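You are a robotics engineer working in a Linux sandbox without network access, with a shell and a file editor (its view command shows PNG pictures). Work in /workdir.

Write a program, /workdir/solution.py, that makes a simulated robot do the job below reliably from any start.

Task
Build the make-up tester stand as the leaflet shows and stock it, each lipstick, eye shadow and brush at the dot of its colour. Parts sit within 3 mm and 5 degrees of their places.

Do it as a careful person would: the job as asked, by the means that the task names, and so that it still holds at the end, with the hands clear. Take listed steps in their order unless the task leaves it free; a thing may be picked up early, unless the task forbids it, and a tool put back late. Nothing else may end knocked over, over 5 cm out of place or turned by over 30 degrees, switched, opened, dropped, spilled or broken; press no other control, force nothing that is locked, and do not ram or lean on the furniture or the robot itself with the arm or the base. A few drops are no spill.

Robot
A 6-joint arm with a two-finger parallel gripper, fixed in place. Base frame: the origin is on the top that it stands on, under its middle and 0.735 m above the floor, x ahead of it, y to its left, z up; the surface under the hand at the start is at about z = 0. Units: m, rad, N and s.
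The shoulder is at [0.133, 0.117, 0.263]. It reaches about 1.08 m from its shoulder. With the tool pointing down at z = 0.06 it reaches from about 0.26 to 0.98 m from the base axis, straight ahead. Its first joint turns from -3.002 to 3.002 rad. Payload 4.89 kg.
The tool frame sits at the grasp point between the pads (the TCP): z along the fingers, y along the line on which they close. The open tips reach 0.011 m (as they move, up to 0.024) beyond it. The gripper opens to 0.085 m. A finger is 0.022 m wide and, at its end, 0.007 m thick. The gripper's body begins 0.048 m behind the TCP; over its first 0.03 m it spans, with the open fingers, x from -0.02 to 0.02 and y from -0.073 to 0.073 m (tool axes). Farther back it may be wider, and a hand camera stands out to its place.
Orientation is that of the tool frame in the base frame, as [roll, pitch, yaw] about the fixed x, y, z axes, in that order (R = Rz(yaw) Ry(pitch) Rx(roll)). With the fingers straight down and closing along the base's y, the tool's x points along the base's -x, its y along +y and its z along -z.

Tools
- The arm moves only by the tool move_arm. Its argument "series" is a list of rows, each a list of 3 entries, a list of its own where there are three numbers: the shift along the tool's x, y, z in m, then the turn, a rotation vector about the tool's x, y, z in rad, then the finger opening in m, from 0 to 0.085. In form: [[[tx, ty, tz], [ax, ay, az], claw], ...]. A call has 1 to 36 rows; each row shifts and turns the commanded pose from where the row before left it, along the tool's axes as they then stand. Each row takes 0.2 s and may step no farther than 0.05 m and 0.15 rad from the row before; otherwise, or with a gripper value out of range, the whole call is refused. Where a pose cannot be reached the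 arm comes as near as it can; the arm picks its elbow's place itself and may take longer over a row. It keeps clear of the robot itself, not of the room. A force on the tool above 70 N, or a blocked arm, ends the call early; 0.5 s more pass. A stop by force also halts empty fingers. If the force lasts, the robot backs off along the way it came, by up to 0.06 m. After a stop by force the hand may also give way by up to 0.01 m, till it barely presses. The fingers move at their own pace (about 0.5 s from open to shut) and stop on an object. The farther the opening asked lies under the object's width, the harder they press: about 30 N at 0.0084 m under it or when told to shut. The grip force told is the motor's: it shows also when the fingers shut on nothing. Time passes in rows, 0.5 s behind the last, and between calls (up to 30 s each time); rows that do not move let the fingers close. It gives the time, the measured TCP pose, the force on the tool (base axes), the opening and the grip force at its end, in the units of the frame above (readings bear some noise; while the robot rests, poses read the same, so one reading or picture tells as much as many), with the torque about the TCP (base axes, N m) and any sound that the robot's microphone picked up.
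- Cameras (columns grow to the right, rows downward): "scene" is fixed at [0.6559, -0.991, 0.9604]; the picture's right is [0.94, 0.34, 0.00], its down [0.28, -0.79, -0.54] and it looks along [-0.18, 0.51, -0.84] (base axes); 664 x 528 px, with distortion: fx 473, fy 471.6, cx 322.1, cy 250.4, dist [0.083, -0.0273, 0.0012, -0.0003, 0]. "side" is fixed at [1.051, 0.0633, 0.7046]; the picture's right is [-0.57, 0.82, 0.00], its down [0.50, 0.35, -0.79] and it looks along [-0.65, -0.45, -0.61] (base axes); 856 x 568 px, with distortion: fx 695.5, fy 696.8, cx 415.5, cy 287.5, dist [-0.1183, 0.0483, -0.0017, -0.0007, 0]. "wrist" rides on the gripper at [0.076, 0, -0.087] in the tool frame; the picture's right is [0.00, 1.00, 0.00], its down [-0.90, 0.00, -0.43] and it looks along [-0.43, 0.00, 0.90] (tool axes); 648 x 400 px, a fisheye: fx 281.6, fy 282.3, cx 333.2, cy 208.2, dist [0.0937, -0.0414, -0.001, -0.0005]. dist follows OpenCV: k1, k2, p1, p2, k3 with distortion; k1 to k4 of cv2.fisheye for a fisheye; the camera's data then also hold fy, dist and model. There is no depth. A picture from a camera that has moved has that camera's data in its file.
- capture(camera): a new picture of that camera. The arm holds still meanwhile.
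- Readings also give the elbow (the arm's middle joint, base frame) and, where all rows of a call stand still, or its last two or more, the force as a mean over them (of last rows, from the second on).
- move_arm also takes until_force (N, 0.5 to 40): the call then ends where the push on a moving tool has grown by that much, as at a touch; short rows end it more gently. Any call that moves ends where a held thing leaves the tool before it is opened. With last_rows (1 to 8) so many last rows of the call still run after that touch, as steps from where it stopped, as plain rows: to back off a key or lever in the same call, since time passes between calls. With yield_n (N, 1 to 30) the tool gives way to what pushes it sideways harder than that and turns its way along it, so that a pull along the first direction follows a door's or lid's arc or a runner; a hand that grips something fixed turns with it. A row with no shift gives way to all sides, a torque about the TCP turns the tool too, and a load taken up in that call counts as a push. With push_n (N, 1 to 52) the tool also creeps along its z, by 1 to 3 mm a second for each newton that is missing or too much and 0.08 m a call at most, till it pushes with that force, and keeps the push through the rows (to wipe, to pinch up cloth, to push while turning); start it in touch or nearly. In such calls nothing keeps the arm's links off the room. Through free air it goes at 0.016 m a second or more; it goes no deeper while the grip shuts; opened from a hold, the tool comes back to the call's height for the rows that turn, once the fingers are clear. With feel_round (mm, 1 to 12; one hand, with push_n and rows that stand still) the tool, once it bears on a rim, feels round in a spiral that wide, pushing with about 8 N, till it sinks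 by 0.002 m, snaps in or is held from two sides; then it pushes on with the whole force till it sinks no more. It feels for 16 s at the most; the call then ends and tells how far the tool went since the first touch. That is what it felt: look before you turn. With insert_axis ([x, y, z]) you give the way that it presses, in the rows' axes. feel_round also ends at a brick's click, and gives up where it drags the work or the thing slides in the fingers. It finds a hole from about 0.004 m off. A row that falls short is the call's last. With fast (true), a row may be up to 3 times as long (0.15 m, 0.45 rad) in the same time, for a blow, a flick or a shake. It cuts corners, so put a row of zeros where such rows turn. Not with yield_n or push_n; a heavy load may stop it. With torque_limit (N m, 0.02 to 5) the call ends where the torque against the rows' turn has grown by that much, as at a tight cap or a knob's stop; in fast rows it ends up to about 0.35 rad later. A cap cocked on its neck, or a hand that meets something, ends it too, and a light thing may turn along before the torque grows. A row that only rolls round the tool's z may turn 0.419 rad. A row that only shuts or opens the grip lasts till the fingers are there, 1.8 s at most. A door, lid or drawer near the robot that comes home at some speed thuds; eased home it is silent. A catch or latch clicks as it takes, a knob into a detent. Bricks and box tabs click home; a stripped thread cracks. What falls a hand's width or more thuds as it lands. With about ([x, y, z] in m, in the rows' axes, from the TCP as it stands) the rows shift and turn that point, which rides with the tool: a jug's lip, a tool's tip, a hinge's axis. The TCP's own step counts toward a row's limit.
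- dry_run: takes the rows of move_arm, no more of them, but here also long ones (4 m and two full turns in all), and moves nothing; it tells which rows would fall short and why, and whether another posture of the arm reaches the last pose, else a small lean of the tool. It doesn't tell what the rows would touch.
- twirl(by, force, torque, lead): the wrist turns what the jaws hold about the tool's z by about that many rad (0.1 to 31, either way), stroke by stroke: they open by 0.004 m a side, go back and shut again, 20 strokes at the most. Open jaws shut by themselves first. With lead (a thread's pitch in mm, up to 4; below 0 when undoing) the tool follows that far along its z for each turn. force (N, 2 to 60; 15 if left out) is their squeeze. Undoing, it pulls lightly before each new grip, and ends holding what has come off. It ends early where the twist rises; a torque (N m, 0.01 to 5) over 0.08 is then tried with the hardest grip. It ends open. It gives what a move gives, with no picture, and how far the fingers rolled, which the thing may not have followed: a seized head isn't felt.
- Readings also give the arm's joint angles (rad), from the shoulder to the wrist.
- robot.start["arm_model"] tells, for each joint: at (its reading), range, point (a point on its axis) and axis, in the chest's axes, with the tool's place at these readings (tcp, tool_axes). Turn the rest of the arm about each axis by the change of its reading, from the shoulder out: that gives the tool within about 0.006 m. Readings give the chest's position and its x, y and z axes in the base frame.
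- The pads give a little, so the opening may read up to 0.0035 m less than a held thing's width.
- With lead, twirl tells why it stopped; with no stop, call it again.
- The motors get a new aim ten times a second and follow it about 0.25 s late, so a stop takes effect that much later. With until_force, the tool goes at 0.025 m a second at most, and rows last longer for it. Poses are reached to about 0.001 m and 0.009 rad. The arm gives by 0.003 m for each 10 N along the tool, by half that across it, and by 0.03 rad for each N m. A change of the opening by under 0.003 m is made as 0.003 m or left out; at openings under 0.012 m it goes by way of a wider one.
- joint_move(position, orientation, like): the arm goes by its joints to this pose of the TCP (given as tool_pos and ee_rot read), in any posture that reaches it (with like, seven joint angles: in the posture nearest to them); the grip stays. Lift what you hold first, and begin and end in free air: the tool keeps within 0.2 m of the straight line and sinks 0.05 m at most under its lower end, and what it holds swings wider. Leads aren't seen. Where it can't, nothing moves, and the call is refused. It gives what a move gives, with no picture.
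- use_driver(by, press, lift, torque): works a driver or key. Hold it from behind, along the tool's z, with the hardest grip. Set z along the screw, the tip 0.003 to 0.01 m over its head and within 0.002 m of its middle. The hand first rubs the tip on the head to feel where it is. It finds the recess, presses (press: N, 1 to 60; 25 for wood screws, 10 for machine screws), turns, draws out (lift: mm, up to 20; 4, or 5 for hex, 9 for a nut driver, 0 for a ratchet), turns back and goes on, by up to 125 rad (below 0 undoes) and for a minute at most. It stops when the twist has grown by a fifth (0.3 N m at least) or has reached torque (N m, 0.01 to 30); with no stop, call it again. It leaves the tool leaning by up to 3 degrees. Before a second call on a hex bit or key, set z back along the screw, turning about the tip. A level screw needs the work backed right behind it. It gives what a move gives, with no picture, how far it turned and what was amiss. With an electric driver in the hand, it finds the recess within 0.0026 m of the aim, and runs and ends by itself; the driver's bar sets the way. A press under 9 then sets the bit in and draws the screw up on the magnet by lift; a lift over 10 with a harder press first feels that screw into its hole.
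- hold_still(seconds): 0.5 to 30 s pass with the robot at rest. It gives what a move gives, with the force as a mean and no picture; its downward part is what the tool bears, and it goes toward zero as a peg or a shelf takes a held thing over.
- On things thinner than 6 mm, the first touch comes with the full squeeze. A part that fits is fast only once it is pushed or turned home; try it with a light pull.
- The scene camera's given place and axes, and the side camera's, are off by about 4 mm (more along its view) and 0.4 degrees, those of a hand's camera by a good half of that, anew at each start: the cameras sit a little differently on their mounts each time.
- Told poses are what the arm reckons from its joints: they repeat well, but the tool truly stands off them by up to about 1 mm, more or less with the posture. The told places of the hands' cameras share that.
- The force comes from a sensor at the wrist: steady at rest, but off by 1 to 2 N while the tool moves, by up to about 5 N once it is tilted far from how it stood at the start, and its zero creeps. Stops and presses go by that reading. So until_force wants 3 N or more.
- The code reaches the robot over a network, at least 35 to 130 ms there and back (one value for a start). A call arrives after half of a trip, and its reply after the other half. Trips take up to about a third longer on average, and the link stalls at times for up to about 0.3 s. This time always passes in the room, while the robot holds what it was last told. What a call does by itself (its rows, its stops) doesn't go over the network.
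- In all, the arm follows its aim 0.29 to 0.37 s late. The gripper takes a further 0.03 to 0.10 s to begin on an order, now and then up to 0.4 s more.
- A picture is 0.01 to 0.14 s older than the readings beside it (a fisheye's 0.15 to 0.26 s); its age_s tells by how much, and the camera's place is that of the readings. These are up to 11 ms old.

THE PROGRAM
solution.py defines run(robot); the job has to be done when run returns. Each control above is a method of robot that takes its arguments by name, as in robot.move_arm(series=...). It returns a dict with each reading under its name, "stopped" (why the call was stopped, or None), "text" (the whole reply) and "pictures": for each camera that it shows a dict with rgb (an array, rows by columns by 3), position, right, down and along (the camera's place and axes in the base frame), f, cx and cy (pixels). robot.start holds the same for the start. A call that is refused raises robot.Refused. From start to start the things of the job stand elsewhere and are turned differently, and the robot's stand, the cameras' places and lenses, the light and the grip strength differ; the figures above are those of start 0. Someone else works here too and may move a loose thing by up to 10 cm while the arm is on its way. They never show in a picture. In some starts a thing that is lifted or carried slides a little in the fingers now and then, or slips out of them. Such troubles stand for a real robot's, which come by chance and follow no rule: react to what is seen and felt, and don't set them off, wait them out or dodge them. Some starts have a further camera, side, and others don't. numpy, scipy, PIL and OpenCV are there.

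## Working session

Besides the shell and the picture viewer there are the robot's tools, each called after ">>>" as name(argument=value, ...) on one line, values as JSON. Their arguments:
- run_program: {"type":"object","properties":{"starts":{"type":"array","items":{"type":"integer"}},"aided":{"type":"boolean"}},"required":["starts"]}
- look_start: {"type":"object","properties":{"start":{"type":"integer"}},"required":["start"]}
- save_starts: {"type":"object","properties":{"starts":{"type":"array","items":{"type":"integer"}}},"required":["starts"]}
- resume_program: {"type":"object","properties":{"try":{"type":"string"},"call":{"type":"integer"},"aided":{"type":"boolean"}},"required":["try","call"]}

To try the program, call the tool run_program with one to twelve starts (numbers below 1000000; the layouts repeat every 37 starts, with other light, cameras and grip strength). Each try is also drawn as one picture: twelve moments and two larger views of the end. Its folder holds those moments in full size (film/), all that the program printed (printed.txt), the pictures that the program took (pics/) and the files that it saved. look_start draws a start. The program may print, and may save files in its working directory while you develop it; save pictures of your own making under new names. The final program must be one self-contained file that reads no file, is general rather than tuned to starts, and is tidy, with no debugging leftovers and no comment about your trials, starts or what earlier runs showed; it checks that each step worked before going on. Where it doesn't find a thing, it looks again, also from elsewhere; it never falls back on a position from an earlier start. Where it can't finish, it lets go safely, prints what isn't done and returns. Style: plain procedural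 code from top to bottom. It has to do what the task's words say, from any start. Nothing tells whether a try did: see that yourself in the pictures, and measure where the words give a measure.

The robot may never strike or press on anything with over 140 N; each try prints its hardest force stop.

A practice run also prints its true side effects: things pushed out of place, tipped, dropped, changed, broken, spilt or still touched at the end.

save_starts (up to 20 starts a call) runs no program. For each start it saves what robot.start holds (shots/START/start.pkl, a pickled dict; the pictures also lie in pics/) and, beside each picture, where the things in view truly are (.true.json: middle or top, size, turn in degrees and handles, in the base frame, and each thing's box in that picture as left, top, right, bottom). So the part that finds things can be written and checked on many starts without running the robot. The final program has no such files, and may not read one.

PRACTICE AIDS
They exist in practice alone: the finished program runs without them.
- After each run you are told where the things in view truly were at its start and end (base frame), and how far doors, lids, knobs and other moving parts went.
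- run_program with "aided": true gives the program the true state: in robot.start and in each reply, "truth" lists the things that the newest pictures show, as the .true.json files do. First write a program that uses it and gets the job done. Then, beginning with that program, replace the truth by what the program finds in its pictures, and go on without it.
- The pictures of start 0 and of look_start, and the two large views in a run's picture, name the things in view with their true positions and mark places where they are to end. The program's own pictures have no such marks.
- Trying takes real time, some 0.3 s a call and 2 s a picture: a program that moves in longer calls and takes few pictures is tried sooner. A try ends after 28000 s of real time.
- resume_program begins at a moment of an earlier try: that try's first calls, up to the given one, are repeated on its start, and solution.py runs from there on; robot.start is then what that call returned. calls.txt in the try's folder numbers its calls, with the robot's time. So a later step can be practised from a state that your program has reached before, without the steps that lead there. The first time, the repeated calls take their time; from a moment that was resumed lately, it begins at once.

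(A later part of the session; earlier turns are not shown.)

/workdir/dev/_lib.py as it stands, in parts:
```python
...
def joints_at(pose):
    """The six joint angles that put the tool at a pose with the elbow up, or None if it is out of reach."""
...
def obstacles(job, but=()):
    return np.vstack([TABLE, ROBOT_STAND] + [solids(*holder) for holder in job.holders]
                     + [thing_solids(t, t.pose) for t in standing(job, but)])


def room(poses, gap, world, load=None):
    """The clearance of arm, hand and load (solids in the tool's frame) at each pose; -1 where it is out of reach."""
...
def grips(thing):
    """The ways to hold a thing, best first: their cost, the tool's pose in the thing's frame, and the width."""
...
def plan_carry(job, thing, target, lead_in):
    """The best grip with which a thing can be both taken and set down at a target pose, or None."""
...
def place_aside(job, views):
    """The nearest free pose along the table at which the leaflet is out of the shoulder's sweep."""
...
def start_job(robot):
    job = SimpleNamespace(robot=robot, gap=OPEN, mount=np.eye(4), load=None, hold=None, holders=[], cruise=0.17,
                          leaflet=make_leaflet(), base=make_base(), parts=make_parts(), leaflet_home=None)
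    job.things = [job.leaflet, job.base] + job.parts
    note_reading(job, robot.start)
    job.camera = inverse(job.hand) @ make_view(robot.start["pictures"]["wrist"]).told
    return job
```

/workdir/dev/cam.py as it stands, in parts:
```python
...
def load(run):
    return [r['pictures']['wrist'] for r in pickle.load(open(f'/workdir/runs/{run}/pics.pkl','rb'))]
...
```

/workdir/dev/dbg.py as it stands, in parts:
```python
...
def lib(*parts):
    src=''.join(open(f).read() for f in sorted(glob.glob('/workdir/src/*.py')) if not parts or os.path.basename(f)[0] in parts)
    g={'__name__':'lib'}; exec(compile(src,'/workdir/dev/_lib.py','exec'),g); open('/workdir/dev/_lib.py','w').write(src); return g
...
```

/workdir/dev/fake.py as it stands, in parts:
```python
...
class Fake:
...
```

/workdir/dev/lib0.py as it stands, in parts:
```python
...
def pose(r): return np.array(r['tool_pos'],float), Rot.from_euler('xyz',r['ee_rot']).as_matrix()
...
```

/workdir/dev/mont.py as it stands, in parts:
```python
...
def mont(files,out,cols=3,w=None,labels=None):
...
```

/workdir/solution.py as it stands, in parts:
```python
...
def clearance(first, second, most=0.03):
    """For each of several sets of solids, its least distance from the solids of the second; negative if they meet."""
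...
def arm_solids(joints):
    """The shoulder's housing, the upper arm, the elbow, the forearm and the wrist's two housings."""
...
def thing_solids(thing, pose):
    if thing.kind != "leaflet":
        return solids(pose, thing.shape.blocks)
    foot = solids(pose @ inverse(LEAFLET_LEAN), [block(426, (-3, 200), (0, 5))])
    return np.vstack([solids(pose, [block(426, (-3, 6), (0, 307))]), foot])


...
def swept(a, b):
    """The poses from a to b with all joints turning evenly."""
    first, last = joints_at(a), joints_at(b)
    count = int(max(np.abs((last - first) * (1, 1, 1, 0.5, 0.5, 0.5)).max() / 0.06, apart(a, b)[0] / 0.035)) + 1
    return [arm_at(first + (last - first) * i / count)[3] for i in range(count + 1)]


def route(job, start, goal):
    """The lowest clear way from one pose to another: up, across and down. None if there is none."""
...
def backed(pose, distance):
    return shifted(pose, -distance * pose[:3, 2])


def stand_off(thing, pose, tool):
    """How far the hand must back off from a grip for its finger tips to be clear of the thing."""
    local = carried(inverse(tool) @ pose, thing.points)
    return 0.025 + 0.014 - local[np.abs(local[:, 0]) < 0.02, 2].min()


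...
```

```bash
cd /workdir; cat src/g_plan.py src/h_look.py
```

```text
# ------------------------------------------------------------------ keeping clear
# A solid is a block placed in the room: [middle, nine numbers of its axes, half sizes, radius].

def solids(pose, blocks):
    blocks = np.array(blocks)
    return np.c_[carried(pose, blocks[:, :3]), np.tile(pose[:3, :3].ravel(), (len(blocks), 1)), blocks[:, 3:]]


def solid_parts(solid):
    """Middle, axes, the half sizes without the rounding, and the radius."""
    axes = solid[..., 3:12].reshape(solid.shape[:-1] + (3, 3))
    return solid[..., :3], axes, solid[..., 12:15] - solid[..., 15:] * (1, 1, 0), solid[..., 15:]


def extent(solid, ways):
    """How far solids reach out from their middles in some directions."""
    _, axes, core, radius = solid_parts(solid)
    local = np.abs(ways @ axes)
    return (local * core[..., None, :]).sum(-1) + radius * np.hypot(local[..., 0], local[..., 1])


def nearest_in(solid, points):
    middle, axes, core, radius = solid_parts(solid)
    local = np.einsum("pi,pij->pj", points - middle, axes)
    inside = np.clip(local, -core, core)
    over = (local - inside) * (1, 1, 0)
    return middle + np.einsum("pij,pj->pi", axes, inside + unit(over) * np.minimum(length(over)[:, None], radius))


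def clearance(first, second, most=0.03):
    """For each of several sets of solids, its least distance from the solids of the second; negative if they meet."""
    apart_boxes = (np.abs(first[..., :, None, :3] - second[..., None, :, :3])
                   - extent(first, np.eye(3))[..., :, None, :] - extent(second, np.eye(3))[..., None, :, :])
    which, i, j = np.nonzero(apart_boxes.max(-1) < most)
    a, b = first[which, i], second[j] if second.ndim == 2 else second[which, j]
    sides_a, sides_b = (solid_parts(s)[1].swapaxes(1, 2) for s in (a, b))
    ways, on_a = [sides_a, sides_b, np.cross(sides_a[:, :, None], sides_b[:, None]).reshape(-1, 9, 3)], a[:, :3]
    for _ in range(3):
        on_b = nearest_in(b, on_a)
        on_a = nearest_in(a, on_b)
        ways.append((on_a - on_b)[:, None])
    ways = np.concatenate(ways, 1)
    ways = np.where(length(ways)[..., None] > 1e-6, unit(ways), Z)
    gaps = np.abs(np.einsum("pwi,pi->pw", ways, a[:, :3] - b[:, :3])) - extent(a, ways) - extent(b, ways)
    least = np.full(len(first), most)
    np.minimum.at(least, which, gaps.max(1, initial=-1))
    return least


ACROSS, AHEAD = pose_of(axes=turn(-X * np.pi / 2)), pose_of(axes=turn(Y * np.pi / 2))
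TABLE = solids(np.eye(4), [block(4000, 4000, (-100, 0))])
ROBOT_STAND = solids(np.eye(4), [block((-125, 155), (-215, 135), (50, 104)), rod(220, (0, 60)),
                                 block((-110, -40), (-200, -130), (100, 1200), 35)])
ROBOT_COLUMN = solids(upright(*SHOULDER[:2], 0), [rod(155, (100, 335))])


def arm_solids(joints):
    """The shoulder's housing, the upper arm, the elbow, the forearm and the wrist's two housings."""
    upper, fore, wrist, _ = arm_at(joints)
    return np.vstack([solids(upper @ ACROSS, [rod(126, (40, 220))]),
                      solids(upper, [block(104, (86, 190), (0, 425), 52)]),
                      solids(fore @ ACROSS, [rod(126, (-60, 205))]), solids(fore, [rod(96, (0, 392))]),
                      solids(wrist @ ACROSS, [rod(92, (-190, 0))]), solids(wrist @ AHEAD, [rod(92, (-60, 100))])])


def thing_solids(thing, pose):
    if thing.kind != "leaflet":
        return solids(pose, thing.shape.blocks)
    foot = solids(pose @ inverse(LEAFLET_LEAN), [block(426, (-3, 200), (0, 5))])
    return np.vstack([solids(pose, [block(426, (-3, 6), (0, 307))]), foot])


def standing(job, but=()):
    """The things whose places are known, without the one in the hand."""
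    return [t for t in job.things if t.pose is not None and t is not job.load and not any(t is b for b in but)]


def obstacles(job, but=()):
    return np.vstack([TABLE, ROBOT_STAND] + [solids(*holder) for holder in job.holders]
                     + [thing_solids(t, t.pose) for t in standing(job, but)])


def room(poses, gap, world, load=None):
    """The clearance of arm, hand and load (solids in the tool's frame) at each pose; -1 where it is out of reach."""
    joints = [joints_at(pose) for pose in poses]
    reached = [i for i, angles in enumerate(joints) if angles is not None]
    result = np.full(len(poses), -1.0)
    if reached:
        own = solids(np.eye(4), hand_blocks(gap))
        own = own if load is None else np.vstack([own, load])
        tools = np.array([poses[i] for i in reached])
        middles = np.einsum("kij,nj->kni", tools[:, :3, :3], own[:, :3]) + tools[:, None, :3, 3]
        axes = (tools[:, None, :3, :3] @ solid_parts(own)[1]).reshape(len(tools), -1, 9)
        hands = np.concatenate([middles, axes, np.tile(own[:, 12:], (len(tools), 1, 1))], 2)
        arms = np.array([arm_solids(joints[i]) for i in reached])
        ends = np.concatenate([hands, arms[:, 5:]], 1)
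        result[reached] = np.min([clearance(hands, world), clearance(arms, world, 0.04) - 0.01,
                                  clearance(ends, arms[:, :2], 0.04) - 0.01, clearance(ends, ROBOT_COLUMN)], 0)
    return result


# ------------------------------------------------------------------ ways through the room

def load_solids(job):
    return None if job.load is None else solids(job.hold, job.load.shape.blocks)


def raised(pose, rise):
    """A pose this much higher, moved towards or away from the robot as far as the arm needs."""
    out = unit((pose[:3, 3] - SHOULDER) * (1, 1, 0))
    choices = (shifted(pose, Z * rise + out * d) for d in (0, -0.015, 0.015, -0.03, 0.03, -0.06, 0.06, -0.1))
    return next((choice for choice in choices if joints_at(choice) is not None), None)


def lowest(job, pose):
    """The height of the lowest point of the fingers and their load."""
    own = solids(pose, hand_blocks(job.gap)[:2])
    own = own if job.load is None else np.vstack([own, solids(pose @ job.hold, job.load.shape.blocks)])
    return (own[:, 2] - extent(own, Z[None])[:, 0]).min()


def swept(a, b):
    """The poses from a to b with all joints turning evenly."""
    first, last = joints_at(a), joints_at(b)
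    count = int(max(np.abs((last - first) * (1, 1, 1, 0.5, 0.5, 0.5)).max() / 0.06, apart(a, b)[0] / 0.035)) + 1
    return [arm_at(first + (last - first) * i / count)[3] for i in range(count + 1)]


def route(job, start, goal):
    """The lowest clear way from one pose to another: up, across and down. None if there is none."""
    world, load = obstacles(job), load_solids(job)
    ends = room([start, goal], job.gap, world, load)
    near = length(start[:2, 3] - goal[:2, 3]) < 0.09 and apart(start, goal)[1] < 0.6
    for margin in (0.015, 0.006):
        for height in np.r_[[0.0] * int(near), job.cruise + np.arange(0, 0.26, 0.025)]:
            a, b = (raised(pose, max(0, height - lowest(job, pose))) for pose in (start, goal))
            if a is None or b is None:
                continue
            across = swept(a, b)
            if room(across, job.gap, world, load).min() < (margin if height else min(margin, max(0.7 * ends.min(), 0.002))):
                continue
            if all(room(line(end, top, 0.012), job.gap, world, load).min() > min(0.002, free - 0.001)
                   for end, top, free in zip((start, goal), (a, b), ends) if joints_at(end) is not None):
                return [a] + across + [b, goal]
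    return None


def travel(job, goal):
    """Take the hand to a pose by a clear way; says whether it got there."""
    for _ in range(2):
        way = route(job, job.hand, goal)
        if way is None or move(job, way):
            return False
        distance, angle = apart(job.hand, goal)
        if distance < 0.004 and angle < 0.03:
            return True
    return False


def effort(a, b):
    """A measure of the joints' work between two poses."""
    first, last = joints_at(a), joints_at(b)
    return 0 if first is None else np.abs((last - first) * (1, 1, 1, 0.5, 0.5, 0.5)).max()


def view_from_above(job, point, distance, others=(), heading=None):
    """A new picture of a point from about this distance, from elsewhere than the other views; or None."""
    sight, poses, costs = turn(-Y * 0.2)[:, 2], [], []
    for lean in [0 * Z] + list(circle(6) * 0.3) + list(circle(6) * 0.6):
        for yaw in np.arange(12) * np.pi / 6:
            axes = turn(lean) @ turn(Z * yaw) @ DOWN
            eye = point - distance * axes @ sight
            pose = pose_of(eye - axes @ job.camera[:3, 3], axes)
            spread = min([angle_between(eye - point, view.pose[:3, 3] - point) for view in others], default=1)
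            if spread > 0.33 and lowest(job, pose) > min(0.17, 0.5 * distance) and joints_at(pose) is not None:
                poses.append(pose)
                costs.append(effort(job.hand, pose) + 3 * angle_between(eye - point, Z) + length(lean)
                             + (0 if heading is None else 2 * abs(wrapped(yaw_of(pose) - heading))))
    free = room(poses, job.gap, obstacles(job), load_solids(job))
    for i in [i for i in np.argsort(costs) if free[i] > 0.016][:5]:
        if travel(job, poses[i]):
            return snapshot(job)
    return None


def views_of(job, point, distance, count=2):
    views = []
    for _ in range(count):
        view = view_from_above(job, np.asarray(point, float), distance, views)
        views += [view] * (view is not None)
    return views


# ------------------------------------------------------------------ knowing where things are

def middle_of(thing, pose=None):
    return carried(thing.pose if pose is None else pose, thing.points.mean(0))


def is_upright(pose):
    return pose[2, 2] > 0.95


def screens_for(job, thing):
    """What may hide a thing's edges."""
    screens = [(t.pose, t.shape.blocks) for t in standing(job, [thing])] + job.holders
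    return screens + ([] if job.load is None or job.load is thing else [(job.hand @ job.hold, job.load.shape.blocks)])


def measure(job, views, thing, guess, rough=False):
    """Fit a thing at rest to the pictures, near a guess."""
    leans = thing.kind in ("post", "mirror", "brush", "leaflet") or not is_upright(guess)
    lean, spin = 0.03 if leans else 0.003, 1e-4 if thing.period == 0 and is_upright(guess) else 0.08
    freedom = [0.008, 0.008, 0.003, lean, lean, spin]
    return fit_shape(views, thing.shape, guess, freedom, screens_for(job, thing), pivot=thing.points.mean(0),
                     reaches=(9, 6, 4, 3, 2, 2) if rough else (5, 3, 2, 2))


def overlaps(job, thing, pose):
    others = [solids(t.pose, t.shape.blocks) for t in standing(job, [thing])]
    return bool(others) and clearance(solids(pose, thing.shape.blocks)[None], np.vstack(others))[0] < -0.005


def find_things(job, views, things, middle, radius, fallen=False):
    """Look for some things near a place; those that are found get their poses."""
    sightings = []
    for thing in things if views else ():
        for rest in thing.rests if fallen else thing.rests[:1]:
            for score, guess in candidates(views, thing, rest, middle, radius):
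                if score > 0.16 and not overlaps(job, thing, guess):
                    fit = measure(job, views, thing, guess, rough=True)
                    score = colour_score(views, thing.looks, fit.pose[None])[0]
                    note("sight", thing.name, middle_of(thing, fit.pose), fit.pose[2, 2], score, fit.share, fit.count)
                    if fit.share > 0.35 and fit.count > 25 and score > 0.2:
                        sightings.append((fit.share * score, thing, fit.pose))
    for _, thing, pose in sorted(sightings, key=lambda sighting: -sighting[0]):
        if thing.pose is None and not overlaps(job, thing, pose):
            thing.pose = pose


def fixed_views(job, fresh=True):
    """A picture from each fixed camera that this start has."""
    names = [name for name in job.robot.start["pictures"] if name != "wrist"]
    return [make_view((job.robot.capture(camera=name) if fresh else job.robot.start)["pictures"][name]) for name in names]


def hints(job, views, thing):
    """The places at which the fixed cameras may show a thing, likeliest first."""
    found = [c for view in views for rest in thing.rests[:2] for c in candidates([view], thing, rest, (0.4, 0), 0.95, 3)]
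    found = [(score * np.exp(-(length(pose[:3, 3] - job.base.pose[:3, 3]) / 0.7) ** 4), middle_of(thing, pose))
             for score, pose in found if not overlaps(job, thing, pose)]
    return [place for score, place in sorted(found, key=lambda hint: -hint[0]) if score > 0.15]


def find_from_afar(job, thing):
    """Find a large thing with the fixed cameras; failing that, again with the hand elsewhere and with its camera."""
    for attempt in range(5):
        if attempt:
            goal = raised(job.hand, max(0, 0.4 - job.hand[2, 3]))
            if goal is not None and not move(job, [goal]) and attempt > 1:
                travel(job, upright(*SHOULDER[:2], 0, (0.5, -0.9, -0.5)[attempt - 2]) @ inverse(upright(*SHOULDER[:2], 0)) @ goal)
        for view in fixed_views(job, attempt > 0) + [snapshot(job)] * (attempt > 0):
            find_things(job, [view], [thing], (0.4, 0), 0.95)
            if thing.pose is not None:
                return
    raise RuntimeError(f"the {thing.name} was not found")


def calibrate(job):
    """Measure how the hand camera sits on its mount, from views of the base with the hand turned both ways."""
    base, matches, heading = job.base, [], None
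    stations = [(0, -0.05, 0.30), (0, 0.05, 0.21), (np.pi, 0.05, 0.21), (np.pi, -0.05, 0.30)]
    for _ in range(12):
        spin, along, distance = stations[len(matches)]
        if not matches:
            swing = np.arctan2(base.pose[1, 3], base.pose[0, 3])
            heading = swing + np.pi / 2
        view = view_from_above(job, carried(base.pose, X * along), distance, heading=heading + spin)
        last, base.pose = base.pose, None
        find_things(job, [view] * (view is not None), [base], last[:3, 3], 0.2)
        if base.pose is None:
            find_from_afar(job, base)
            matches = []
        elif matches and apart(last, base.pose)[0] > 0.015:
            matches = []
        else:
            matches.append(match_edges(view, base.shape, base.pose, (), 2))
        if len(matches) == len(stations):
            break
    else:
        raise RuntimeError("the hand camera could not be measured")

    def errors(x):
        for match in matches:
            match.view.pose = match.view.told @ pose_of(x[:3], turn(x[3:6]))
        pose = upright(x[6], x[7], 0, x[8])
        return np.concatenate([edge_errors(m, pose) * np.sqrt(m.weights) for m in matches] + [x[:3] / 0.006, x[3:6] / 0.012])

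    first = np.r_[np.zeros(6), base.pose[:2, 3], yaw_of(base.pose)]
    x = least_squares(errors, least_squares(errors, first, x_scale=0.001).x, loss="cauchy", f_scale=0.4, x_scale=0.001).x
    job.mount, base.pose = pose_of(x[:3], turn(x[3:6])), upright(x[6], x[7], 0, x[8])
    note("mount", x[:3] * 1000, np.degrees(x[3:6]), np.median(np.abs(errors(x))), np.percentile(np.abs(errors(x)), 90))


def survey(job):
    """Find all parts with the hand camera, going where the fixed cameras hint at them."""
    views = fixed_views(job, False)
    parts = [part for part in job.parts if part.looks]
    places = {part.name: hints(job, views, part) for part in parts}
    for part in parts:
        for place in places[part.name][:3]:
            if part.pose is None:
                missing = [p for p in parts if p.pose is None]
                near = [h for p in missing for h in places[p.name][:1] if length(h - place) < 0.22]
                middle = np.mean(near + [place], 0) * (1, 1, 0)
                close = views_of(job, middle, 0.34)
                find_things(job, close, missing, middle, 0.22)
                find_things(job, close, [part] * (part.pose is None), place, 0.1, fallen=True)
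```

```bash
cd /workdir; cat src/i_grip.py src/k_leaflet.py src/y_start.py; cat dev/hooks.py dev/exp2.py dev/dbg.py dev/tr.py dev/fake.py
```

```text
# ------------------------------------------------------------------ choosing a grip

# For each kind, in millimetres and best first: the pairs of faces (their turn about z, and the width between
# them), the places of the pads along x and along z, and how far the thing is drawn out of and led into a seat.
GRIPS = {"leaflet": ([(0, 3), (np.pi, 3)], (0, 40, -40), (290,), 10, 10),
         "riser": ([(0, 30)], (0, 25, -25, 50, -50), (20, 23), 15, 6),
         "lipstick": ([(0, 17.6)], (0,), (28, 32, 24), 18, 14.2),
         "shadow": ([(0, 36)], (0,), (17,), 12, 6),
         "post": ([(0, 14), (np.pi / 2, 18)], (0,), (105, 120, 85, 65), 28, 20),
         "mirror": ([(0, 3)], (0, 25, -25), (86, 72), 30, 114),
         "header": ([(0, 22)], (0, 25, -25, 50, -50), (18, 23), 18, 12),
         "brush": ([(0, 10.4)], (0,), (66, 55, 44), 28, 20)}


def grips(thing):
    """The ways to hold a thing, best first: their cost, the tool's pose in the thing's frame, and the width."""
    faces, alongs, heights, _, _ = GRIPS[thing.kind]
    own, found = solids(np.eye(4), thing.shape.blocks), []
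    for (face, (spin, width)), x, (rank, z), depth, tilt in product(enumerate(faces), alongs, enumerate(heights),
                                                                    (9, 4, -1), range(-90, 91, 15)):
        axes = turn(Z * spin) @ turn(Y * np.radians(tilt)) @ DOWN
        point = np.array([x, thing.points[:, 1].mean() / MM, z]) * MM
        tool = pose_of(point + axes[:, 2] * (depth * MM - tip_reach(width * MM)), axes)
        cost = 0.3 * face + abs(x) / 60 + 0.15 * rank + (9 - depth) / 10 + (tilt / 45) ** 2 + 0.1 * (tilt != 0)
        found.append((cost, tool, width * MM, solids(tool, hand_blocks(width * MM + 0.002)[2:])))
    free = clearance(np.array([grip[3] for grip in found]), own)
    return sorted([grip[:3] for grip, gap in zip(found, free) if gap > 0.002], key=lambda grip: grip[0])


def likenesses(thing):
    """The turns about its z axis that leave a thing the same."""
    return [upright(0, 0, 0, yaw) for yaw in np.arange(0, 6.28, thing.period or np.pi / 12)]


def backed(pose, distance):
    return shifted(pose, -distance * pose[:3, 2])


def stand_off(thing, pose, tool):
    """How far the hand must back off from a grip for its finger tips to be clear of the thing."""
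    local = carried(inverse(tool) @ pose, thing.points)
    return 0.025 + 0.014 - local[np.abs(local[:, 0]) < 0.02, 2].min()


def best_access(job, thing, pose, tool, width, rise):
    """Of the hand poses that hold a thing at a pose with this grip, the best one: cost, likeness and opening."""
    options = [(like, pose @ like @ tool) for like in likenesses(thing)]
    floor = solids(upright(*pose[:2, 3], carried(pose, thing.points)[:, 2].min()), [block(400, 400, (-20, 0))])
    ground = np.vstack([obstacles(job, [thing])] + [floor] * int(pose[2, 3] < 0.01))
    options = [option for option, free in zip(options, room([o[1] for o in options], width + 0.006, ground)) if free > 0.0012]
    if not options:
        return None
    away = stand_off(thing, np.eye(4), tool)
    ways = [[hand] + [backed(hand, away * s) for s in (0.25, 0.6, 1)] + [shifted(hand, Z * rise * s) for s in (0.5, 1)]
            for _, hand in options]
    others = [t for t in standing(job, [thing, job.base]) if not (t.placed and t.kind == "riser")]
    world, choices = np.vstack([ROBOT_STAND] + [thing_solids(t, t.pose) for t in others]), []
    for side, extra in ((0.007, 0), (0.003, 0.25)):
        free = room([p for way in ways for p in way], width + 2 * side, world).reshape(len(ways), -1).min(1)
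        for (like, hand), way, gap in zip(options, ways, free):
            if gap > 0.0008:
                cost = extra + 2 * max(0, 1 - gap / 0.009) ** 2 + strain(hand) + 0.04 * effort(job.hand, hand)
                choices.append((cost, like, width + 2 * side, way))
    for cost, like, opening, way in sorted(choices, key=lambda choice: choice[0]):
        if room(way, opening, ground).min() > 0.0008:
            return cost, like, opening
    return None


def strain(pose):
    """A cost that grows as the joints near their limits."""
    joints = joints_at(pose)
    return (np.maximum(0, 1 - np.minimum(joints - JOINT_LOW, JOINT_HIGH - joints) / 0.3) ** 2).sum() * 0.5


def plan_carry(job, thing, target, lead_in):
    """The best grip with which a thing can be both taken and set down at a target pose, or None."""
    best = None
    for cost, tool, width in grips(thing):
        if best is not None and cost > best.cost - 0.15:
            break
        take = best_access(job, thing, thing.pose, tool, width, GRIPS[thing.kind][3] * MM)
        put = take and best_access(job, thing, target, tool, width, lead_in + 0.012)
        if put and (best is None or cost + take[0] + put[0] < best.cost):
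            best = SimpleNamespace(cost=cost + take[0] + put[0], tool=take[1] @ tool, width=width, opening=take[2],
                                   spin=put[1] @ inverse(take[1]), release=put[2])
    return best


# ------------------------------------------------------------------ the leaflet

def in_shoulders_way(job, pose):
    sweep = np.array([arm_solids([swing, 0, 1, 1, 1, 0])[:2] for swing in np.arange(-2.4, 1.1, 0.1)])
    return clearance(sweep, thing_solids(job.leaflet, pose)).min() < 0.02


def look_at_leaflet(job):
    """Measure the leaflet with the hand camera; returns the views."""
    leaflet = job.leaflet
    for _ in range(3):
        views, last, leaflet.pose = views_of(job, carried(leaflet.pose, (0.1, 0, 0.12)), 0.4), leaflet.pose, None
        find_things(job, views, [leaflet], middle_of(leaflet, last), 0.3)
        if leaflet.pose is not None:
            return views
        find_from_afar(job, leaflet)
    return []


def slide_leaflet(job, choose_target):
    """Take the leaflet by its upper edge and move it, just off the table, to the pose that a function picks."""
    leaflet = job.leaflet
    for _ in range(4):
        views = look_at_leaflet(job)
        target = choose_target(job, views)
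        if target is None or apart(target, leaflet.pose)[0] < 0.012:
            return
        plan = plan_carry(job, leaflet, target, 0)
        if plan is None:
            return
        grip, goal = leaflet.pose @ plan.tool, target @ plan.tool
        away, opening = stand_off(leaflet, leaflet.pose, grip), 0.03
        job.gap = opening
        if not travel(job, backed(grip, away)):
            return
        if not move(job, [grip], until_force=5):
            move(job, gap=0, rest=4)
            note("leaflet gap", job.reading["finger_gap"], job.reading["wrist_force"])
            if job.reading["finger_gap"] > 0.0004:
                goal = shifted(job.hand, goal[:3, 3] - grip[:3, 3])
                stop = move(job, [shifted(job.hand, Z * 0.006), shifted(goal, Z * 0.006)], step=0.012)
                note("carried", stop, job.reading["wrist_force"], job.reading["finger_gap"])
                move(job, [shifted(job.hand, -Z * 0.006)], step=0.003)
                leaflet.pose = job.hand @ inverse(plan.tool)
        move(job, gap=opening, rest=3)
        move(job, [backed(job.hand, away)], step=0.02)


def place_aside(job, views):
    """The nearest free pose along the table at which the leaflet is out of the shoulder's sweep."""
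    leaflet, pose = job.leaflet, job.leaflet.pose
    if not in_shoulders_way(job, shifted(pose, 0.01 * unit(pose[:3, 3] - SHOULDER) * (1, 1, 0))):
        return None
    along = pose[:3, 0] * np.sign(pose[:3, 0] @ (pose[:3, 3] - SHOULDER))
    back = unit(pose[:3, 1] * (1, 1, 0))
    small = [part for part in job.parts if part.kind in ("lipstick", "shadow") and part.pose is None]
    find_things(job, views[:1], small, pose[:3, 3] + 0.3 * along, 0.15)
    world, choices = np.vstack([ROBOT_STAND] + [thing_solids(t, t.pose) for t in standing(job, [leaflet])]), []
    for slant in (0.45, 0.8, 0.2):
        way = [shifted(pose, (along + slant * back) * d) for d in np.arange(0.02, 0.26, 0.01)]
        last = next((i for i, station in enumerate(way) if not in_shoulders_way(job, station)), len(way) - 1)
        choices.append((clearance(np.array([thing_solids(leaflet, p) for p in way[:last + 1]]), world, 0.008).min(), way[last]))
    for part in small:
        part.pose = None
    return max(choices, key=lambda choice: choice[0])[1]


def place_back(job, _):
    """The free pose that is nearest to where the leaflet stood."""
    back = unit(job.leaflet_home[:3, 1] * (1, 1, 0))
    world = np.vstack([thing_solids(t, t.pose) for t in standing(job, [job.leaflet])])
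    choices = [shifted(job.leaflet_home, back * d) for d in (0.012, 0.02, 0.03, 0.04)]
    free = clearance(np.array([thing_solids(job.leaflet, pose) for pose in choices]), world, 0.005)
    return choices[free.argmax()]


# ------------------------------------------------------------------ the job

def start_job(robot):
    job = SimpleNamespace(robot=robot, gap=OPEN, mount=np.eye(4), load=None, hold=None, holders=[], cruise=0.17,
                          leaflet=make_leaflet(), base=make_base(), parts=make_parts(), leaflet_home=None)
    job.things = [job.leaflet, job.base] + job.parts
    note_reading(job, robot.start)
    job.camera = inverse(job.hand) @ make_view(robot.start["pictures"]["wrist"]).told
    return job


import pickle, time as _time
LOG = []
def _r(x):
    if isinstance(x, np.ndarray): return np.round(x, 4).tolist()
    if isinstance(x, (float, np.floating)): return round(float(x), 4)
    return x
JOB = [None]
NOTES = open('notes.txt', 'w')
def note(*a):
    print(f"{JOB[0].reading['t']:6.1f}" if JOB[0] else '', *[_r(x) for x in a], file=NOTES, flush=True)
_snapshot, _start_job, _move = snapshot, start_job, move
def snapshot(job):
    v = _snapshot(job); import sys
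    LOG.append(dict(tag=sys._getframe(1).f_code.co_name + '<' + sys._getframe(2).f_code.co_name, hand=job.hand, gap=v.gap, t=job.reading['t'], load=job.load and job.load.name, hold=job.hold,
                    poses={t.name: t.pose for t in job.things}, holders=list(job.holders)))
    v.number = len(LOG) - 1
    return v
def start_job(robot):
    JOB[0] = _start_job(robot); return JOB[0]
def move(job, poses=(), *a, **k):
    stop = _move(job, poses, *a, **k)
    if stop and 'until_force' not in k and 'push_n' not in k: note('STOPPED', stop)
    elif len(poses) and not stop and 'push_n' not in k and apart(job.hand, poses[-1])[0] > 0.003: note('SHORT', apart(job.hand, poses[-1]), job.reading['joint angles'], job.reading['text'][:200].replace('\n', ' '))
    return stop
def save():
    job = JOB[0]
    pickle.dump(dict(log=LOG, mount=job.mount, poses={t.name: t.pose for t in job.things}, holders=job.holders), open('log.pkl', 'wb'))
def run(robot):
    job = start_job(robot)
    try:
        find_from_afar(job, job.leaflet); find_from_afar(job, job.base)
        if in_shoulders_way(job, job.leaflet.pose):
            job.leaflet_home = job.leaflet.pose
            slide_leaflet(job, place_aside)
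            note('leaflet', job.leaflet_home[:3, 3], job.leaflet.pose[:3, 3])
        calibrate(job)
        survey(job)
        for t in job.things: note('FOUND', t.name, None if t.pose is None else t.pose[:3, 3])
    finally:
        save()
import json, glob, os, sys, pickle
import numpy as np, cv2
sys.path.insert(0,'/workdir/dev')
from mont import mont
from tr import truth, start
def lib(*parts):
    src=''.join(open(f).read() for f in sorted(glob.glob('/workdir/src/*.py')) if not parts or os.path.basename(f)[0] in parts)
    g={'__name__':'lib'}; exec(compile(src,'/workdir/dev/_lib.py','exec'),g); open('/workdir/dev/_lib.py','w').write(src); return g
def draw(L,view,items,scale=2,crop=None,hand=False,screens=()):
    im=cv2.resize(np.clip(view.image[...,::-1],0,255).astype(np.uint8),None,fx=scale,fy=scale,interpolation=cv2.INTER_CUBIC)
    allp=[]
    for shape,pose in items:
        m=L['match_edges'](view,shape,pose,screens,2); e=L['edge_errors'](m,pose)
        px=L['project'](view,L['carried'](pose,m.places)); allp.append(px)
        for p,ee,w in zip(px,e,m.weights):
            cv2.circle(im,tuple(np.round(((p+.5)*scale-.5)*8).astype(int)),8,(0,255,0) if abs(ee)<0.8 and w>0.3 else (0,0,255),-1,cv2.LINE_AA,3)
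    if hand:
        pts=L['block_points'](L['hand_blocks'](view.gap)[:-3],0.003)
        for p in L['project'](view,L['carried'](view.hand,pts)):
            if p[0]>0: im[min(max(int(p[1]*scale),0),im.shape[0]-1),min(int(p[0]*scale),im.shape[1]-1)]=(255,255,0)
    if crop:
        P=np.vstack(allp); c=(P.min(0)+P.max(0))/2 if len(P) else view.middle
        w,h=crop; x=int(np.clip(c[0]*scale-w/2,0,im.shape[1]-w)); y=int(np.clip(c[1]*scale-h/2,0,im.shape[0]-h)); im=im[y:y+h,x:x+w]
    return im
def pics(run):
    return sorted(glob.glob(f'/workdir/runs/{run}/pics/*_wrist.png'))[1:]
def picture(f):
    p=json.load(open(f[:-4]+'.json')); p['rgb']=cv2.imread(f)[...,::-1].copy(); return p
import json,glob,pickle
def truth(s):
    T={}
    for f in glob.glob(f'/workdir/shots/{s}/pics/*.true.json'):
        for t in json.load(open(f))['things']: T[t['name']]=t
    return T
def start(s): return pickle.load(open(f'/workdir/shots/{s}/start.pkl','rb'))
# kinematic stand-in for smoke tests: wrist pictures are warped from the scene picture onto the table plane
from dbg import *
import time
class Fake:
    class Refused(Exception): pass
    def __init__(s,n,L):
        s.L=L; s.start=start(n); s.H=L['hand_pose'](s.start); s.t=0; s.gap=0.085
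        s.cam=L['inverse'](s.H)@L['make_view'](s.start['pictures']['wrist']).told; s.scene=L['make_view'](s.start['pictures']['scene'])
    def move_arm(s,series,**k):
        from scipy.spatial.transform import Rotation as R
        assert 1<=len(series)<=36
        for a,b,g in series:
            assert np.linalg.norm(a)<=0.05 and np.linalg.norm(b)<=0.15
            s.H=s.H@s.L['pose_of'](a,s.L['turn'](b)); s.t+=0.2; s.gap=max(g,0.002)
        return dict(t=s.t,tool_pos=s.H[:3,3].tolist(),ee_rot=R.from_matrix(s.H[:3,:3]).as_euler('xyz').tolist(),stopped=None,finger_gap=s.gap,wrist_force=[0,0,0],text='')
    def capture(s,camera):
        p=dict(s.start['pictures'][camera])
        if camera=='wrist':
            C=s.H@s.cam; p.update(position=C[:3,3],right=C[:3,0],down=C[:3,1],along=C[:3,2]); v=s.L['make_view'](p)
            h,w=v.image.shape[:2]; px=np.stack(np.meshgrid(np.arange(w),np.arange(h)),-1).reshape(-1,2)
            r=s.L['rays'](v,px); P=C[:3,3]+r*((0.02-C[2,3])/np.minimum(r[:,2:],-1e-3))
            p['rgb']=s.L['sample'](s.scene.image,s.L['project'](s.scene,P)).reshape(h,w,3)
        return {'pictures':{camera:p}}
if __name__=='__main__':
    L={'__name__':'x'}; exec(compile(open('/workdir/solution.py').read(),'/workdir/solution.py','exec'),L)
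    os.chdir('/tmp'); t0=time.time(); L['run'](Fake(int(sys.argv[1]),L)); print('cpu',time.time()-t0)
```

View /workdir/start0/pics/000_side.png

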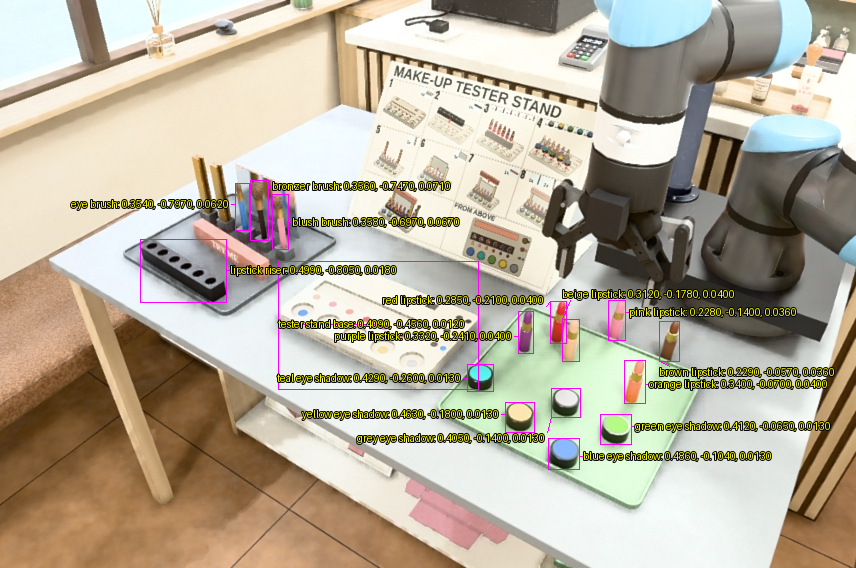

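```bash
cd /workdir; ls runs runs/007_start33 runs/007_start4 runs/007_start4/pics | head -120; cat runs/007_start33/notes.txt; cat dev/mont.py
```

```text
runs:
003_start0
004_start0
005_start33
006_start33
007_start15
007_start33
007_start4

runs/007_start33:
calls.txt
film
film.png
log.pkl
pics
printed.txt
solution.py

runs/007_start4:
calls.txt
film
film.png
log.pkl
pics
printed.txt
solution.py

runs/007_start4/pics:
000_scene.json
000_scene.png
000_side.json
000_side.png
000_wrist.json
000_wrist.png
001_wrist.json
001_wrist.png
002_wrist.json
002_wrist.png
005_wrist.json
005_wrist.png
007_wrist.json
007_wrist.png
010_wrist.json
010_wrist.png
012_wrist.json
012_wrist.png
015_wrist.json
015_wrist.png
018_wrist.json
018_wrist.png
021_wrist.json
021_wrist.png
024_wrist.json
024_wrist.png
027_wrist.json
027_wrist.png
030_wrist.json
030_wrist.png
033_wrist.json
033_wrist.png
036_wrist.json
036_wrist.png
039_wrist.json
039_wrist.png
041_wrist.json
041_wrist.png
044_wrist.json
044_wrist.png
046_wrist.json
046_wrist.png
import sys,cv2,numpy as np
def mont(files,out,cols=3,w=None,labels=None):
    ims=[cv2.imread(f) if isinstance(f,str) else f for f in files]
    if w: ims=[cv2.resize(i,(w,int(i.shape[0]*w/i.shape[1])),interpolation=cv2.INTER_AREA if w<i.shape[1] else cv2.INTER_CUBIC) for i in ims]
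    H=max(i.shape[0] for i in ims);W=max(i.shape[1] for i in ims)
    rows=(len(ims)+cols-1)//cols
    M=np.zeros((rows*H,cols*W,3),np.uint8)
    for k,i in enumerate(ims):
        if i.ndim==2: i=cv2.cvtColor(i,cv2.COLOR_GRAY2BGR)
        i=i.copy()
        if labels: cv2.putText(i,str(labels[k]),(4,16),0,0.55,(0,0,0),3);cv2.putText(i,str(labels[k]),(4,16),0,0.55,(0,255,255),1)
        M[k//cols*H:k//cols*H+i.shape[0],k%cols*W:k%cols*W+i.shape[1]]=i
    cv2.imwrite(out,M)
if __name__=='__main__':
    mont(sys.argv[4:],sys.argv[1],int(sys.argv[2]),int(sys.argv[3]) or None,[f.split('/')[-1][:-4] for f in sys.argv[4:]])cat: runs/007_start33/notes.txt: No such file or directory
```

```bash
cd /workdir; cat runs/007_start33/printed.txt | head -30; cat runs/007_start33/calls.txt | head -30; cat > dev/t5.py <<'EOF'
from dbg import *
import time
L=lib(); globals().update({k:v for k,v in L.items() if not k.startswith('__')})
L['note']=lambda *a:None
from fake import Fake
LP=pickle.load(open('/workdir/dev/leaf.pkl','rb'))
D=pickle.load(open('/workdir/runs/007_start33/log.pkl','rb'))
for e in D['log']: print(e['tag'],e['hand'][:3,3].round(3),e['gap'])
print({k:None if v is None else v[:3,3].round(3) for k,v in D['poses'].items() if v is not None})
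job=start_job(Fake(33,L))
job.leaflet.pose=D['poses']['leaflet']; job.base.pose=D['poses']['base']; job.hand=D['log'][-1]['hand']
t=place_aside(job,[]); print(job.leaflet.pose.round(3),t.round(3))
for cost,tool,width in grips(job.leaflet)[:40]:
    print(round(cost,2),tool[:3,3].round(3),tool[:3,2].round(2), [ (joints_at(p@tool) is not None, room([p@tool],0.009,obstacles(job,[job.leaflet]))[0].round(4)) for p in (job.leaflet.pose,t)])
print(plan_carry(job,job.leaflet,t,0))
EOF
cd dev; python3 t5.py
```

```text
   0.0 sight leaflet [0.3484, 0.1601, 0.1317] 0.8645 0.3583 0.6954 246.8568
   0.0 sight leaflet [0.6545, 0.2968, 0.1329] 0.866 0.1815 0.0 0
   0.0 sight leaflet [0.8087, 0.1273, 0.1329] 0.8847 0.0913 0.1639 53.1052
   0.0 sight leaflet [0.4869, 0.0264, 0.1329] 0.866 0.1758 0.0 0
   0.0 sight base [0.51, 0.001, 0.0102] 1.0 0.4205 0.9401 361.0
   0.0 sight base [0.5628, -0.1249, 0.0129] 1.0 0.1326 0.1203 46.1865
   0.0 sight base [0.6982, 0.0467, 0.0135] 1.0 0.1105 0.1358 52.1474
   7.6 sight leaflet [0.3371, 0.1583, 0.136] 0.8642 0.3142 0.6052 426.6632
   7.6 sight leaflet [0.3328, 0.1696, 0.1321] 0.8655 0.1816 0.261 179.8034
   7.6 sight leaflet [0.3422, 0.1409, 0.1314] 0.8691 0.1835 0.208 148.0774
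   7.6 sight leaflet [0.2497, 0.3086, 0.1328] 0.8674 0.1787 0.1505 74.0292
   7.6 sight beige lipstick [0.6964, 0.1999, 0.0377] 1.0 0.3998 0.8391 119.9846
   7.6 sight beige lipstick [0.7546, 0.2669, 0.0376] 1.0 0.4515 0.0 0
   7.6 sight beige lipstick [0.4639, 0.3085, 0.0376] 1.0 0.4225 0.0 0
   7.6 sight beige lipstick [0.6891, 0.2953, 0.0378] 1.0 0.2545 0.4615 66.0
   7.6 sight pink lipstick [0.6301, 0.2582, 0.0376] 1.0 0.4244 0.5252 75.6238
   7.6 sight pink lipstick [0.5553, 0.2295, 0.0376] 1.0 0.0784 0.6043 84.0
   7.6 sight pink lipstick [0.6109, 0.1656, 0.0378] 1.0 0.1315 0.5 72.0
   7.6 sight pink lipstick [0.543, 0.2314, 0.0373] 1.0 0.0863 0.381 52.9562
   7.6 sight orange lipstick [0.7588, 0.2752, 0.0383] 1.0 0.0 1.0 9.0
   7.6 sight orange lipstick [0.5571, 0.2291, 0.0373] 1.0 0.2858 0.5961 82.8573
   7.6 sight orange lipstick [0.5428, 0.2315, 0.0376] 1.0 0.3181 0.3706 51.5197
   7.6 sight orange lipstick [0.7205, 0.301, 0.0375] 1.0 0.1567 0.3386 34.8735
   7.6 sight red lipstick [0.5545, 0.2292, 0.0377] 1.0 0.2104 0.5468 76.0
   7.6 sight purple lipstick [0.611, 0.1655, 0.0378] 1.0 0.2084 0.4931 71.0
   7.6 sight purple lipstick [0.6371, 0.1505, 0.038] 1.0 0.0616 0.2127 30.411
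   7.6 sight brown lipstick [0.6887, 0.2952, 0.0379] 1.0 0.3198 0.4545 65.0
   7.6 sight brown lipstick [0.7204, 0.2935, 0.0373] 1.0 0.1577 0.4339 36.8813
   7.6 leaflet [0.4035, 0.1052, 0.001] [0.3912, 0.1024, 0.0054]
   7.6 sight base [0.51, 0.001, 0.0102] 1.0 0.4205 0.9401 361.0
1 0.1 s capture
2 0.6 s capture
3 4.2 s move_arm
4 4.2 s capture
5 7.6 s move_arm
6 7.6 s capture
7 9.2 s capture
8 9.7 s capture
9 10.2 s capture
10 10.8 s capture
11 11.3 s capture
12 11.9 s capture
13 12.4 s capture
14 13.0 s capture
15 13.5 s capture
16 14.1 s capture
17 14.7 s capture
18 15.2 s capture
find_from_afar<run [0.494 0.318 0.274] 0.0852
find_from_afar<run [0.494 0.318 0.274] 0.0852
view_from_above<views_of [0.428 0.221 0.41 ] 0.0852
view_from_above<views_of [0.519 0.222 0.397] 0.0852
find_from_afar<calibrate [0.519 0.222 0.397] 0.0852
find_from_afar<calibrate [0.519 0.222 0.397] 0.0852
find_from_afar<calibrate [0.519 0.222 0.397] 0.0852
find_from_afar<calibrate [0.519 0.222 0.397] 0.0852
find_from_afar<calibrate [0.519 0.222 0.397] 0.0852
find_from_afar<calibrate [0.519 0.222 0.397] 0.0852
find_from_afar<calibrate [0.519 0.222 0.397] 0.0852
find_from_afar<calibrate [0.519 0.222 0.397] 0.0852
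find_from_afar<calibrate [0.519 0.222 0.397] 0.0852
find_from_afar<calibrate [0.519 0.222 0.397] 0.0852
find_from_afar<calibrate [0.519 0.222 0.397] 0.0852
find_from_afar<calibrate [0.519 0.222 0.397] 0.0852
{'leaflet': array([0.391, 0.102, 0.005]), 'base': array([ 0.51 ,  0.001, -0.001])}
[[ 0.717 -0.603 -0.35   0.391]
 [ 0.697  0.619  0.362  0.102]
 [-0.002 -0.503  0.864  0.005]
 [ 0.     0.     0.     1.   ]] [[ 0.717 -0.603 -0.35   0.456]
 [ 0.697  0.619  0.362  0.265]
 [-0.002 -0.503  0.864  0.005]
 [ 0.     0.     0.     1.   ]]
0.0 [0.    0.001 0.305] [ 0.  0. -1.] [(True, np.float64(-0.0372)), (True, np.float64(0.03))]
0.21 [-0.004  0.001  0.305] [ 0.26  0.   -0.97] [(True, np.float64(-0.0638)), (True, np.float64(0.03))]
0.21 [0.004 0.001 0.305] [-0.26  0.   -0.97] [(True, np.float64(0.03)), (True, np.float64(0.03))]
0.3 [0.    0.001 0.305] [ 0.  0. -1.] [(False, np.float64(-1.0)), (False, np.float64(-1.0))]
0.5 [0.    0.001 0.31 ] [ 0.  0. -1.] [(True, np.float64(-0.0389)), (True, np.float64(0.03))]
0.51 [0.004 0.001 0.305] [-0.26  0.   -0.97] [(False, np.float64(-1.0)), (True, np.float64(0.03))]
0.51 [-0.004  0.002  0.305] [ 0.26 -0.   -0.97] [(False, np.float64(-1.0)), (False, np.float64(-1.0))]
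0.54 [-0.008  0.001  0.303] [ 0.5   0.   -0.87] [(False, np.float64(-1.0)), (True, np.float64(0.03))]
0.54 [0.008 0.001 0.303] [-0.5   0.   -0.87] [(True, np.float64(0.03)), (True, np.float64(0.03))]
0.67 [0.04  0.001 0.305] [ 0.  0. -1.] [(True, np.float64(0.0114)), (True, np.float64(0.03))]
0.67 [-0.04   0.001  0.305] [ 0.  0. -1.] [(True, np.float64(-0.0691)), (True, np.float64(0.03))]
0.71 [-0.005  0.001  0.31 ] [ 0.26  0.   -0.97] [(True, np.float64(-0.0659)), (True, np.float64(0.03))]
0.71 [0.005 0.001 0.31 ] [-0.26  0.   -0.97] [(True, np.float64(0.03)), (True, np.float64(0.03))]
0.8 [0.    0.001 0.31 ] [ 0.  0. -1.] [(False, np.float64(-1.0)), (False, np.float64(-1.0))]
0.84 [0.008 0.001 0.303] [-0.5   0.   -0.87] [(False, np.float64(-1.0)), (True, np.float64(0.03))]
0.84 [-0.008  0.002  0.303] [ 0.5  -0.   -0.87] [(False, np.float64(-1.0)), (False, np.float64(-1.0))]
0.88 [0.036 0.001 0.305] [ 0.26  0.   -0.97] [(True, np.float64(-0.0378)), (True, np.float64(0.03))]
0.88 [0.044 0.001 0.305] [-0.26  0.   -0.97] [(True, np.float64(0.03)), (True, np.float64(0.03))]
0.88 [-0.044  0.001  0.305] [ 0.26  0.   -0.97] [(True, np.float64(-0.0572)), (True, np.float64(0.03))]
0.88 [-0.036  0.001  0.305] [-0.26  0.   -0.97] [(True, np.float64(-0.0163)), (True, np.float64(0.03))]
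0.97 [0.04  0.001 0.305] [ 0.  0. -1.] [(False, np.float64(-1.0)), (False, np.float64(-1.0))]
0.97 [-0.04   0.001  0.305] [ 0.  0. -1.] [(False, np.float64(-1.0)), (False, np.float64(-1.0))]
1.0 [0.    0.001 0.315] [ 0.  0. -1.] [(True, np.float64(-0.0405)), (True, np.float64(0.03))]
1.01 [0.005 0.001 0.31 ] [-0.26  0.   -0.97] [(False, np.float64(-1.0)), (True, np.float64(0.03))]
1.01 [-0.005  0.002  0.31 ] [ 0.26 -0.   -0.97] [(False, np.float64(-1.0)), (False, np.float64(-1.0))]
1.04 [-0.01   0.001  0.308] [ 0.5   0.   -0.87] [(False, np.float64(-1.0)), (True, np.float64(0.03))]
1.04 [0.01  0.001 0.308] [-0.5   0.   -0.87] [(True, np.float64(0.03)), (True, np.float64(0.03))]
1.17 [0.04  0.001 0.31 ] [ 0.  0. -1.] [(True, np.float64(0.0095)), (True, np.float64(0.03))]
1.17 [-0.04   0.001  0.31 ] [ 0.  0. -1.] [(True, np.float64(-0.0711)), (True, np.float64(0.03))]
1.18 [0.044 0.001 0.305] [-0.26  0.   -0.97] [(False, np.float64(-1.0)), (True, np.float64(0.03))]
1.18 [0.036 0.002 0.305] [ 0.26 -0.   -0.97] [(False, np.float64(-1.0)), (False, np.float64(-1.0))]
1.18 [-0.036  0.001  0.305] [-0.26  0.   -0.97] [(False, np.float64(-1.0)), (True, np.float64(0.03))]
1.18 [-0.044  0.002  0.305] [ 0.26 -0.   -0.97] [(True, np.float64(-0.0572)), (False, np.float64(-1.0))]
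1.21 [-0.007  0.001  0.314] [ 0.26  0.   -0.97] [(True, np.float64(-0.068)), (True, np.float64(0.03))]
1.21 [0.007 0.001 0.314] [-0.26  0.   -0.97] [(True, np.float64(0.03)), (True, np.float64(0.03))]
1.21 [0.032 0.001 0.303] [ 0.5   0.   -0.87] [(True, np.float64(-0.0492)), (True, np.float64(0.03))]
1.21 [0.048 0.001 0.303] [-0.5   0.   -0.87] [(True, np.float64(0.03)), (True, np.float64(0.03))]
1.21 [-0.048  0.001  0.303] [ 0.5   0.   -0.87] [(False, np.float64(-1.0)), (True, np.float64(0.03))]
1.21 [-0.032  0.001  0.303] [-0.5   0.   -0.87] [(True, np.float64(0.03)), (True, np.float64(0.03))]
1.3 [0.    0.001 0.315] [ 0.  0. -1.] [(False, np.float64(-1.0)), (False, np.float64(-1.0))]
namespace(cost=np.float64(0.27023729348650954), tool=array([[-0.96592583,  0.        , -0.25881905,  0.00397564],
       [ 0.        ,  1.        ,  0.        ,  0.0015    ],
       [ 0.25881905,  0.        , -0.96592583,  0.3048373 ],
       [ 0.        ,  0.        ,  0.        ,  1.        ]]), width=0.003, opening=0.017, spin=array([[1., 0., 0., 0.],
       [0., 1., 0., 0.],
       [0., 0., 1., 0.],
       [0., 0., 0., 1.]]), release=0.017)
```

```bash
cd /workdir/dev; cat > t5.py <<'EOF'
from dbg import *
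import time
L=lib(); globals().update({k:v for k,v in L.items() if not k.startswith('__')})
L['note']=lambda *a:None
from fake import Fake
D=pickle.load(open('/workdir/runs/007_start33/log.pkl','rb'))
job=start_job(Fake(33,L))
job.leaflet.pose=D['poses']['leaflet']; job.base.pose=D['poses']['base']; job.hand=D['log'][-1]['hand']
t=place_aside(job,[]); plan=plan_carry(job,job.leaflet,t,0)
grip=job.leaflet.pose@plan.tool; away=stand_off(job.leaflet,job.leaflet.pose,grip); print(away)
job.gap=0.03
goal=backed(grip,away); W=obstacles(job)
print(joints_at(job.hand),joints_at(goal),joints_at(grip))
print(room([job.hand,goal],0.03,W))
print(room(swept(job.hand,goal),0.03,W).round(3))
print(route(job,job.hand,goal))
for p in (job.hand,goal):
    a=arm_solids(joints_at(p)); print(clearance(a[:,None],W,0.04).round(3))
for sw in np.arange(-0.3,0.6,0.05):
    a=arm_solids([sw,0,2,2,1.5,0]); print(round(sw,2),clearance(a[:,None],thing_solids(job.leaflet,job.leaflet.pose),0.04).round(3))
EOF
python3 t5.py; diff <(sed -n '/^def slide_leaflet/,/^def place_aside/p' ../runs/007_start33/solution.py) <(sed -n '/^def slide_leaflet/,/^def place_aside/p' ../src/k_leaflet.py)
```

```text
0.04259746068266126
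[0.16103994 0.17259382 1.46104074 1.33505154 1.52524446 1.19499182] [ 0.77520305 -0.16804303  2.12181149  1.64917976  2.07707702  0.15384827] [ 0.71988523 -0.17047427  2.23194246  1.78683393  2.09288015  0.09295953]
[0.00483387 0.01689375]
[0.005 0.008 0.01  0.013 0.015 0.017 0.02  0.023 0.026 0.02  0.017 0.015
 0.017]
None
[0.015 0.04  0.04  0.04  0.04  0.04 ]
[0.04 0.04 0.04 0.04 0.04 0.04]
-0.3 [-0.019  0.012  0.04   0.04   0.04   0.04 ]
-0.25 [-0.015  0.018  0.04   0.04   0.04   0.04 ]
-0.2 [-0.01   0.024  0.04   0.04   0.04   0.04 ]
-0.15 [-0.007  0.029  0.04   0.04   0.04   0.04 ]
-0.1 [-0.003  0.035  0.04   0.04   0.04   0.04 ]
-0.05 [0.001 0.04  0.04  0.04  0.04  0.04 ]
-0.0 [0.005 0.04  0.04  0.04  0.04  0.04 ]
0.05 [0.008 0.04  0.04  0.04  0.04  0.04 ]
0.1 [0.011 0.04  0.04  0.04  0.04  0.04 ]
0.15 [0.014 0.04  0.04  0.04  0.04  0.04 ]
0.2 [0.017 0.04  0.04  0.04  0.04  0.04 ]
0.25 [0.02 0.04 0.04 0.04 0.04 0.04]
0.3 [0.022 0.04  0.04  0.04  0.04  0.04 ]
0.35 [0.024 0.04  0.04  0.04  0.04  0.04 ]
0.4 [0.026 0.04  0.04  0.04  0.04  0.04 ]
0.45 [0.029 0.04  0.04  0.04  0.04  0.04 ]
0.5 [0.032 0.04  0.04  0.04  0.04  0.04 ]
0.55 [0.035 0.04  0.04  0.04  0.04  0.04 ]
```

View /workdir/shots/33/pics/000_scene.png

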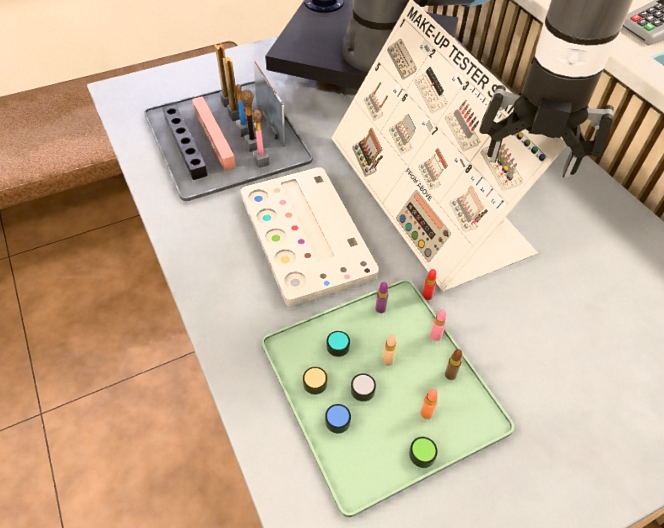

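```bash
cd /workdir/dev; python3 - <<'EOF'
from dbg import *
D=pickle.load(open('/workdir/runs/007_start4/log.pkl','rb'))
P=sorted(glob.glob('/workdir/runs/007_start4/pics/*_wrist.png'))
print(len(P),len(D['log']))
mont(P[-12:],'/workdir/v/a.png',3,560,[p[-13:-10] for p in P[-12:]])
EOF
```

```text
19 18
```

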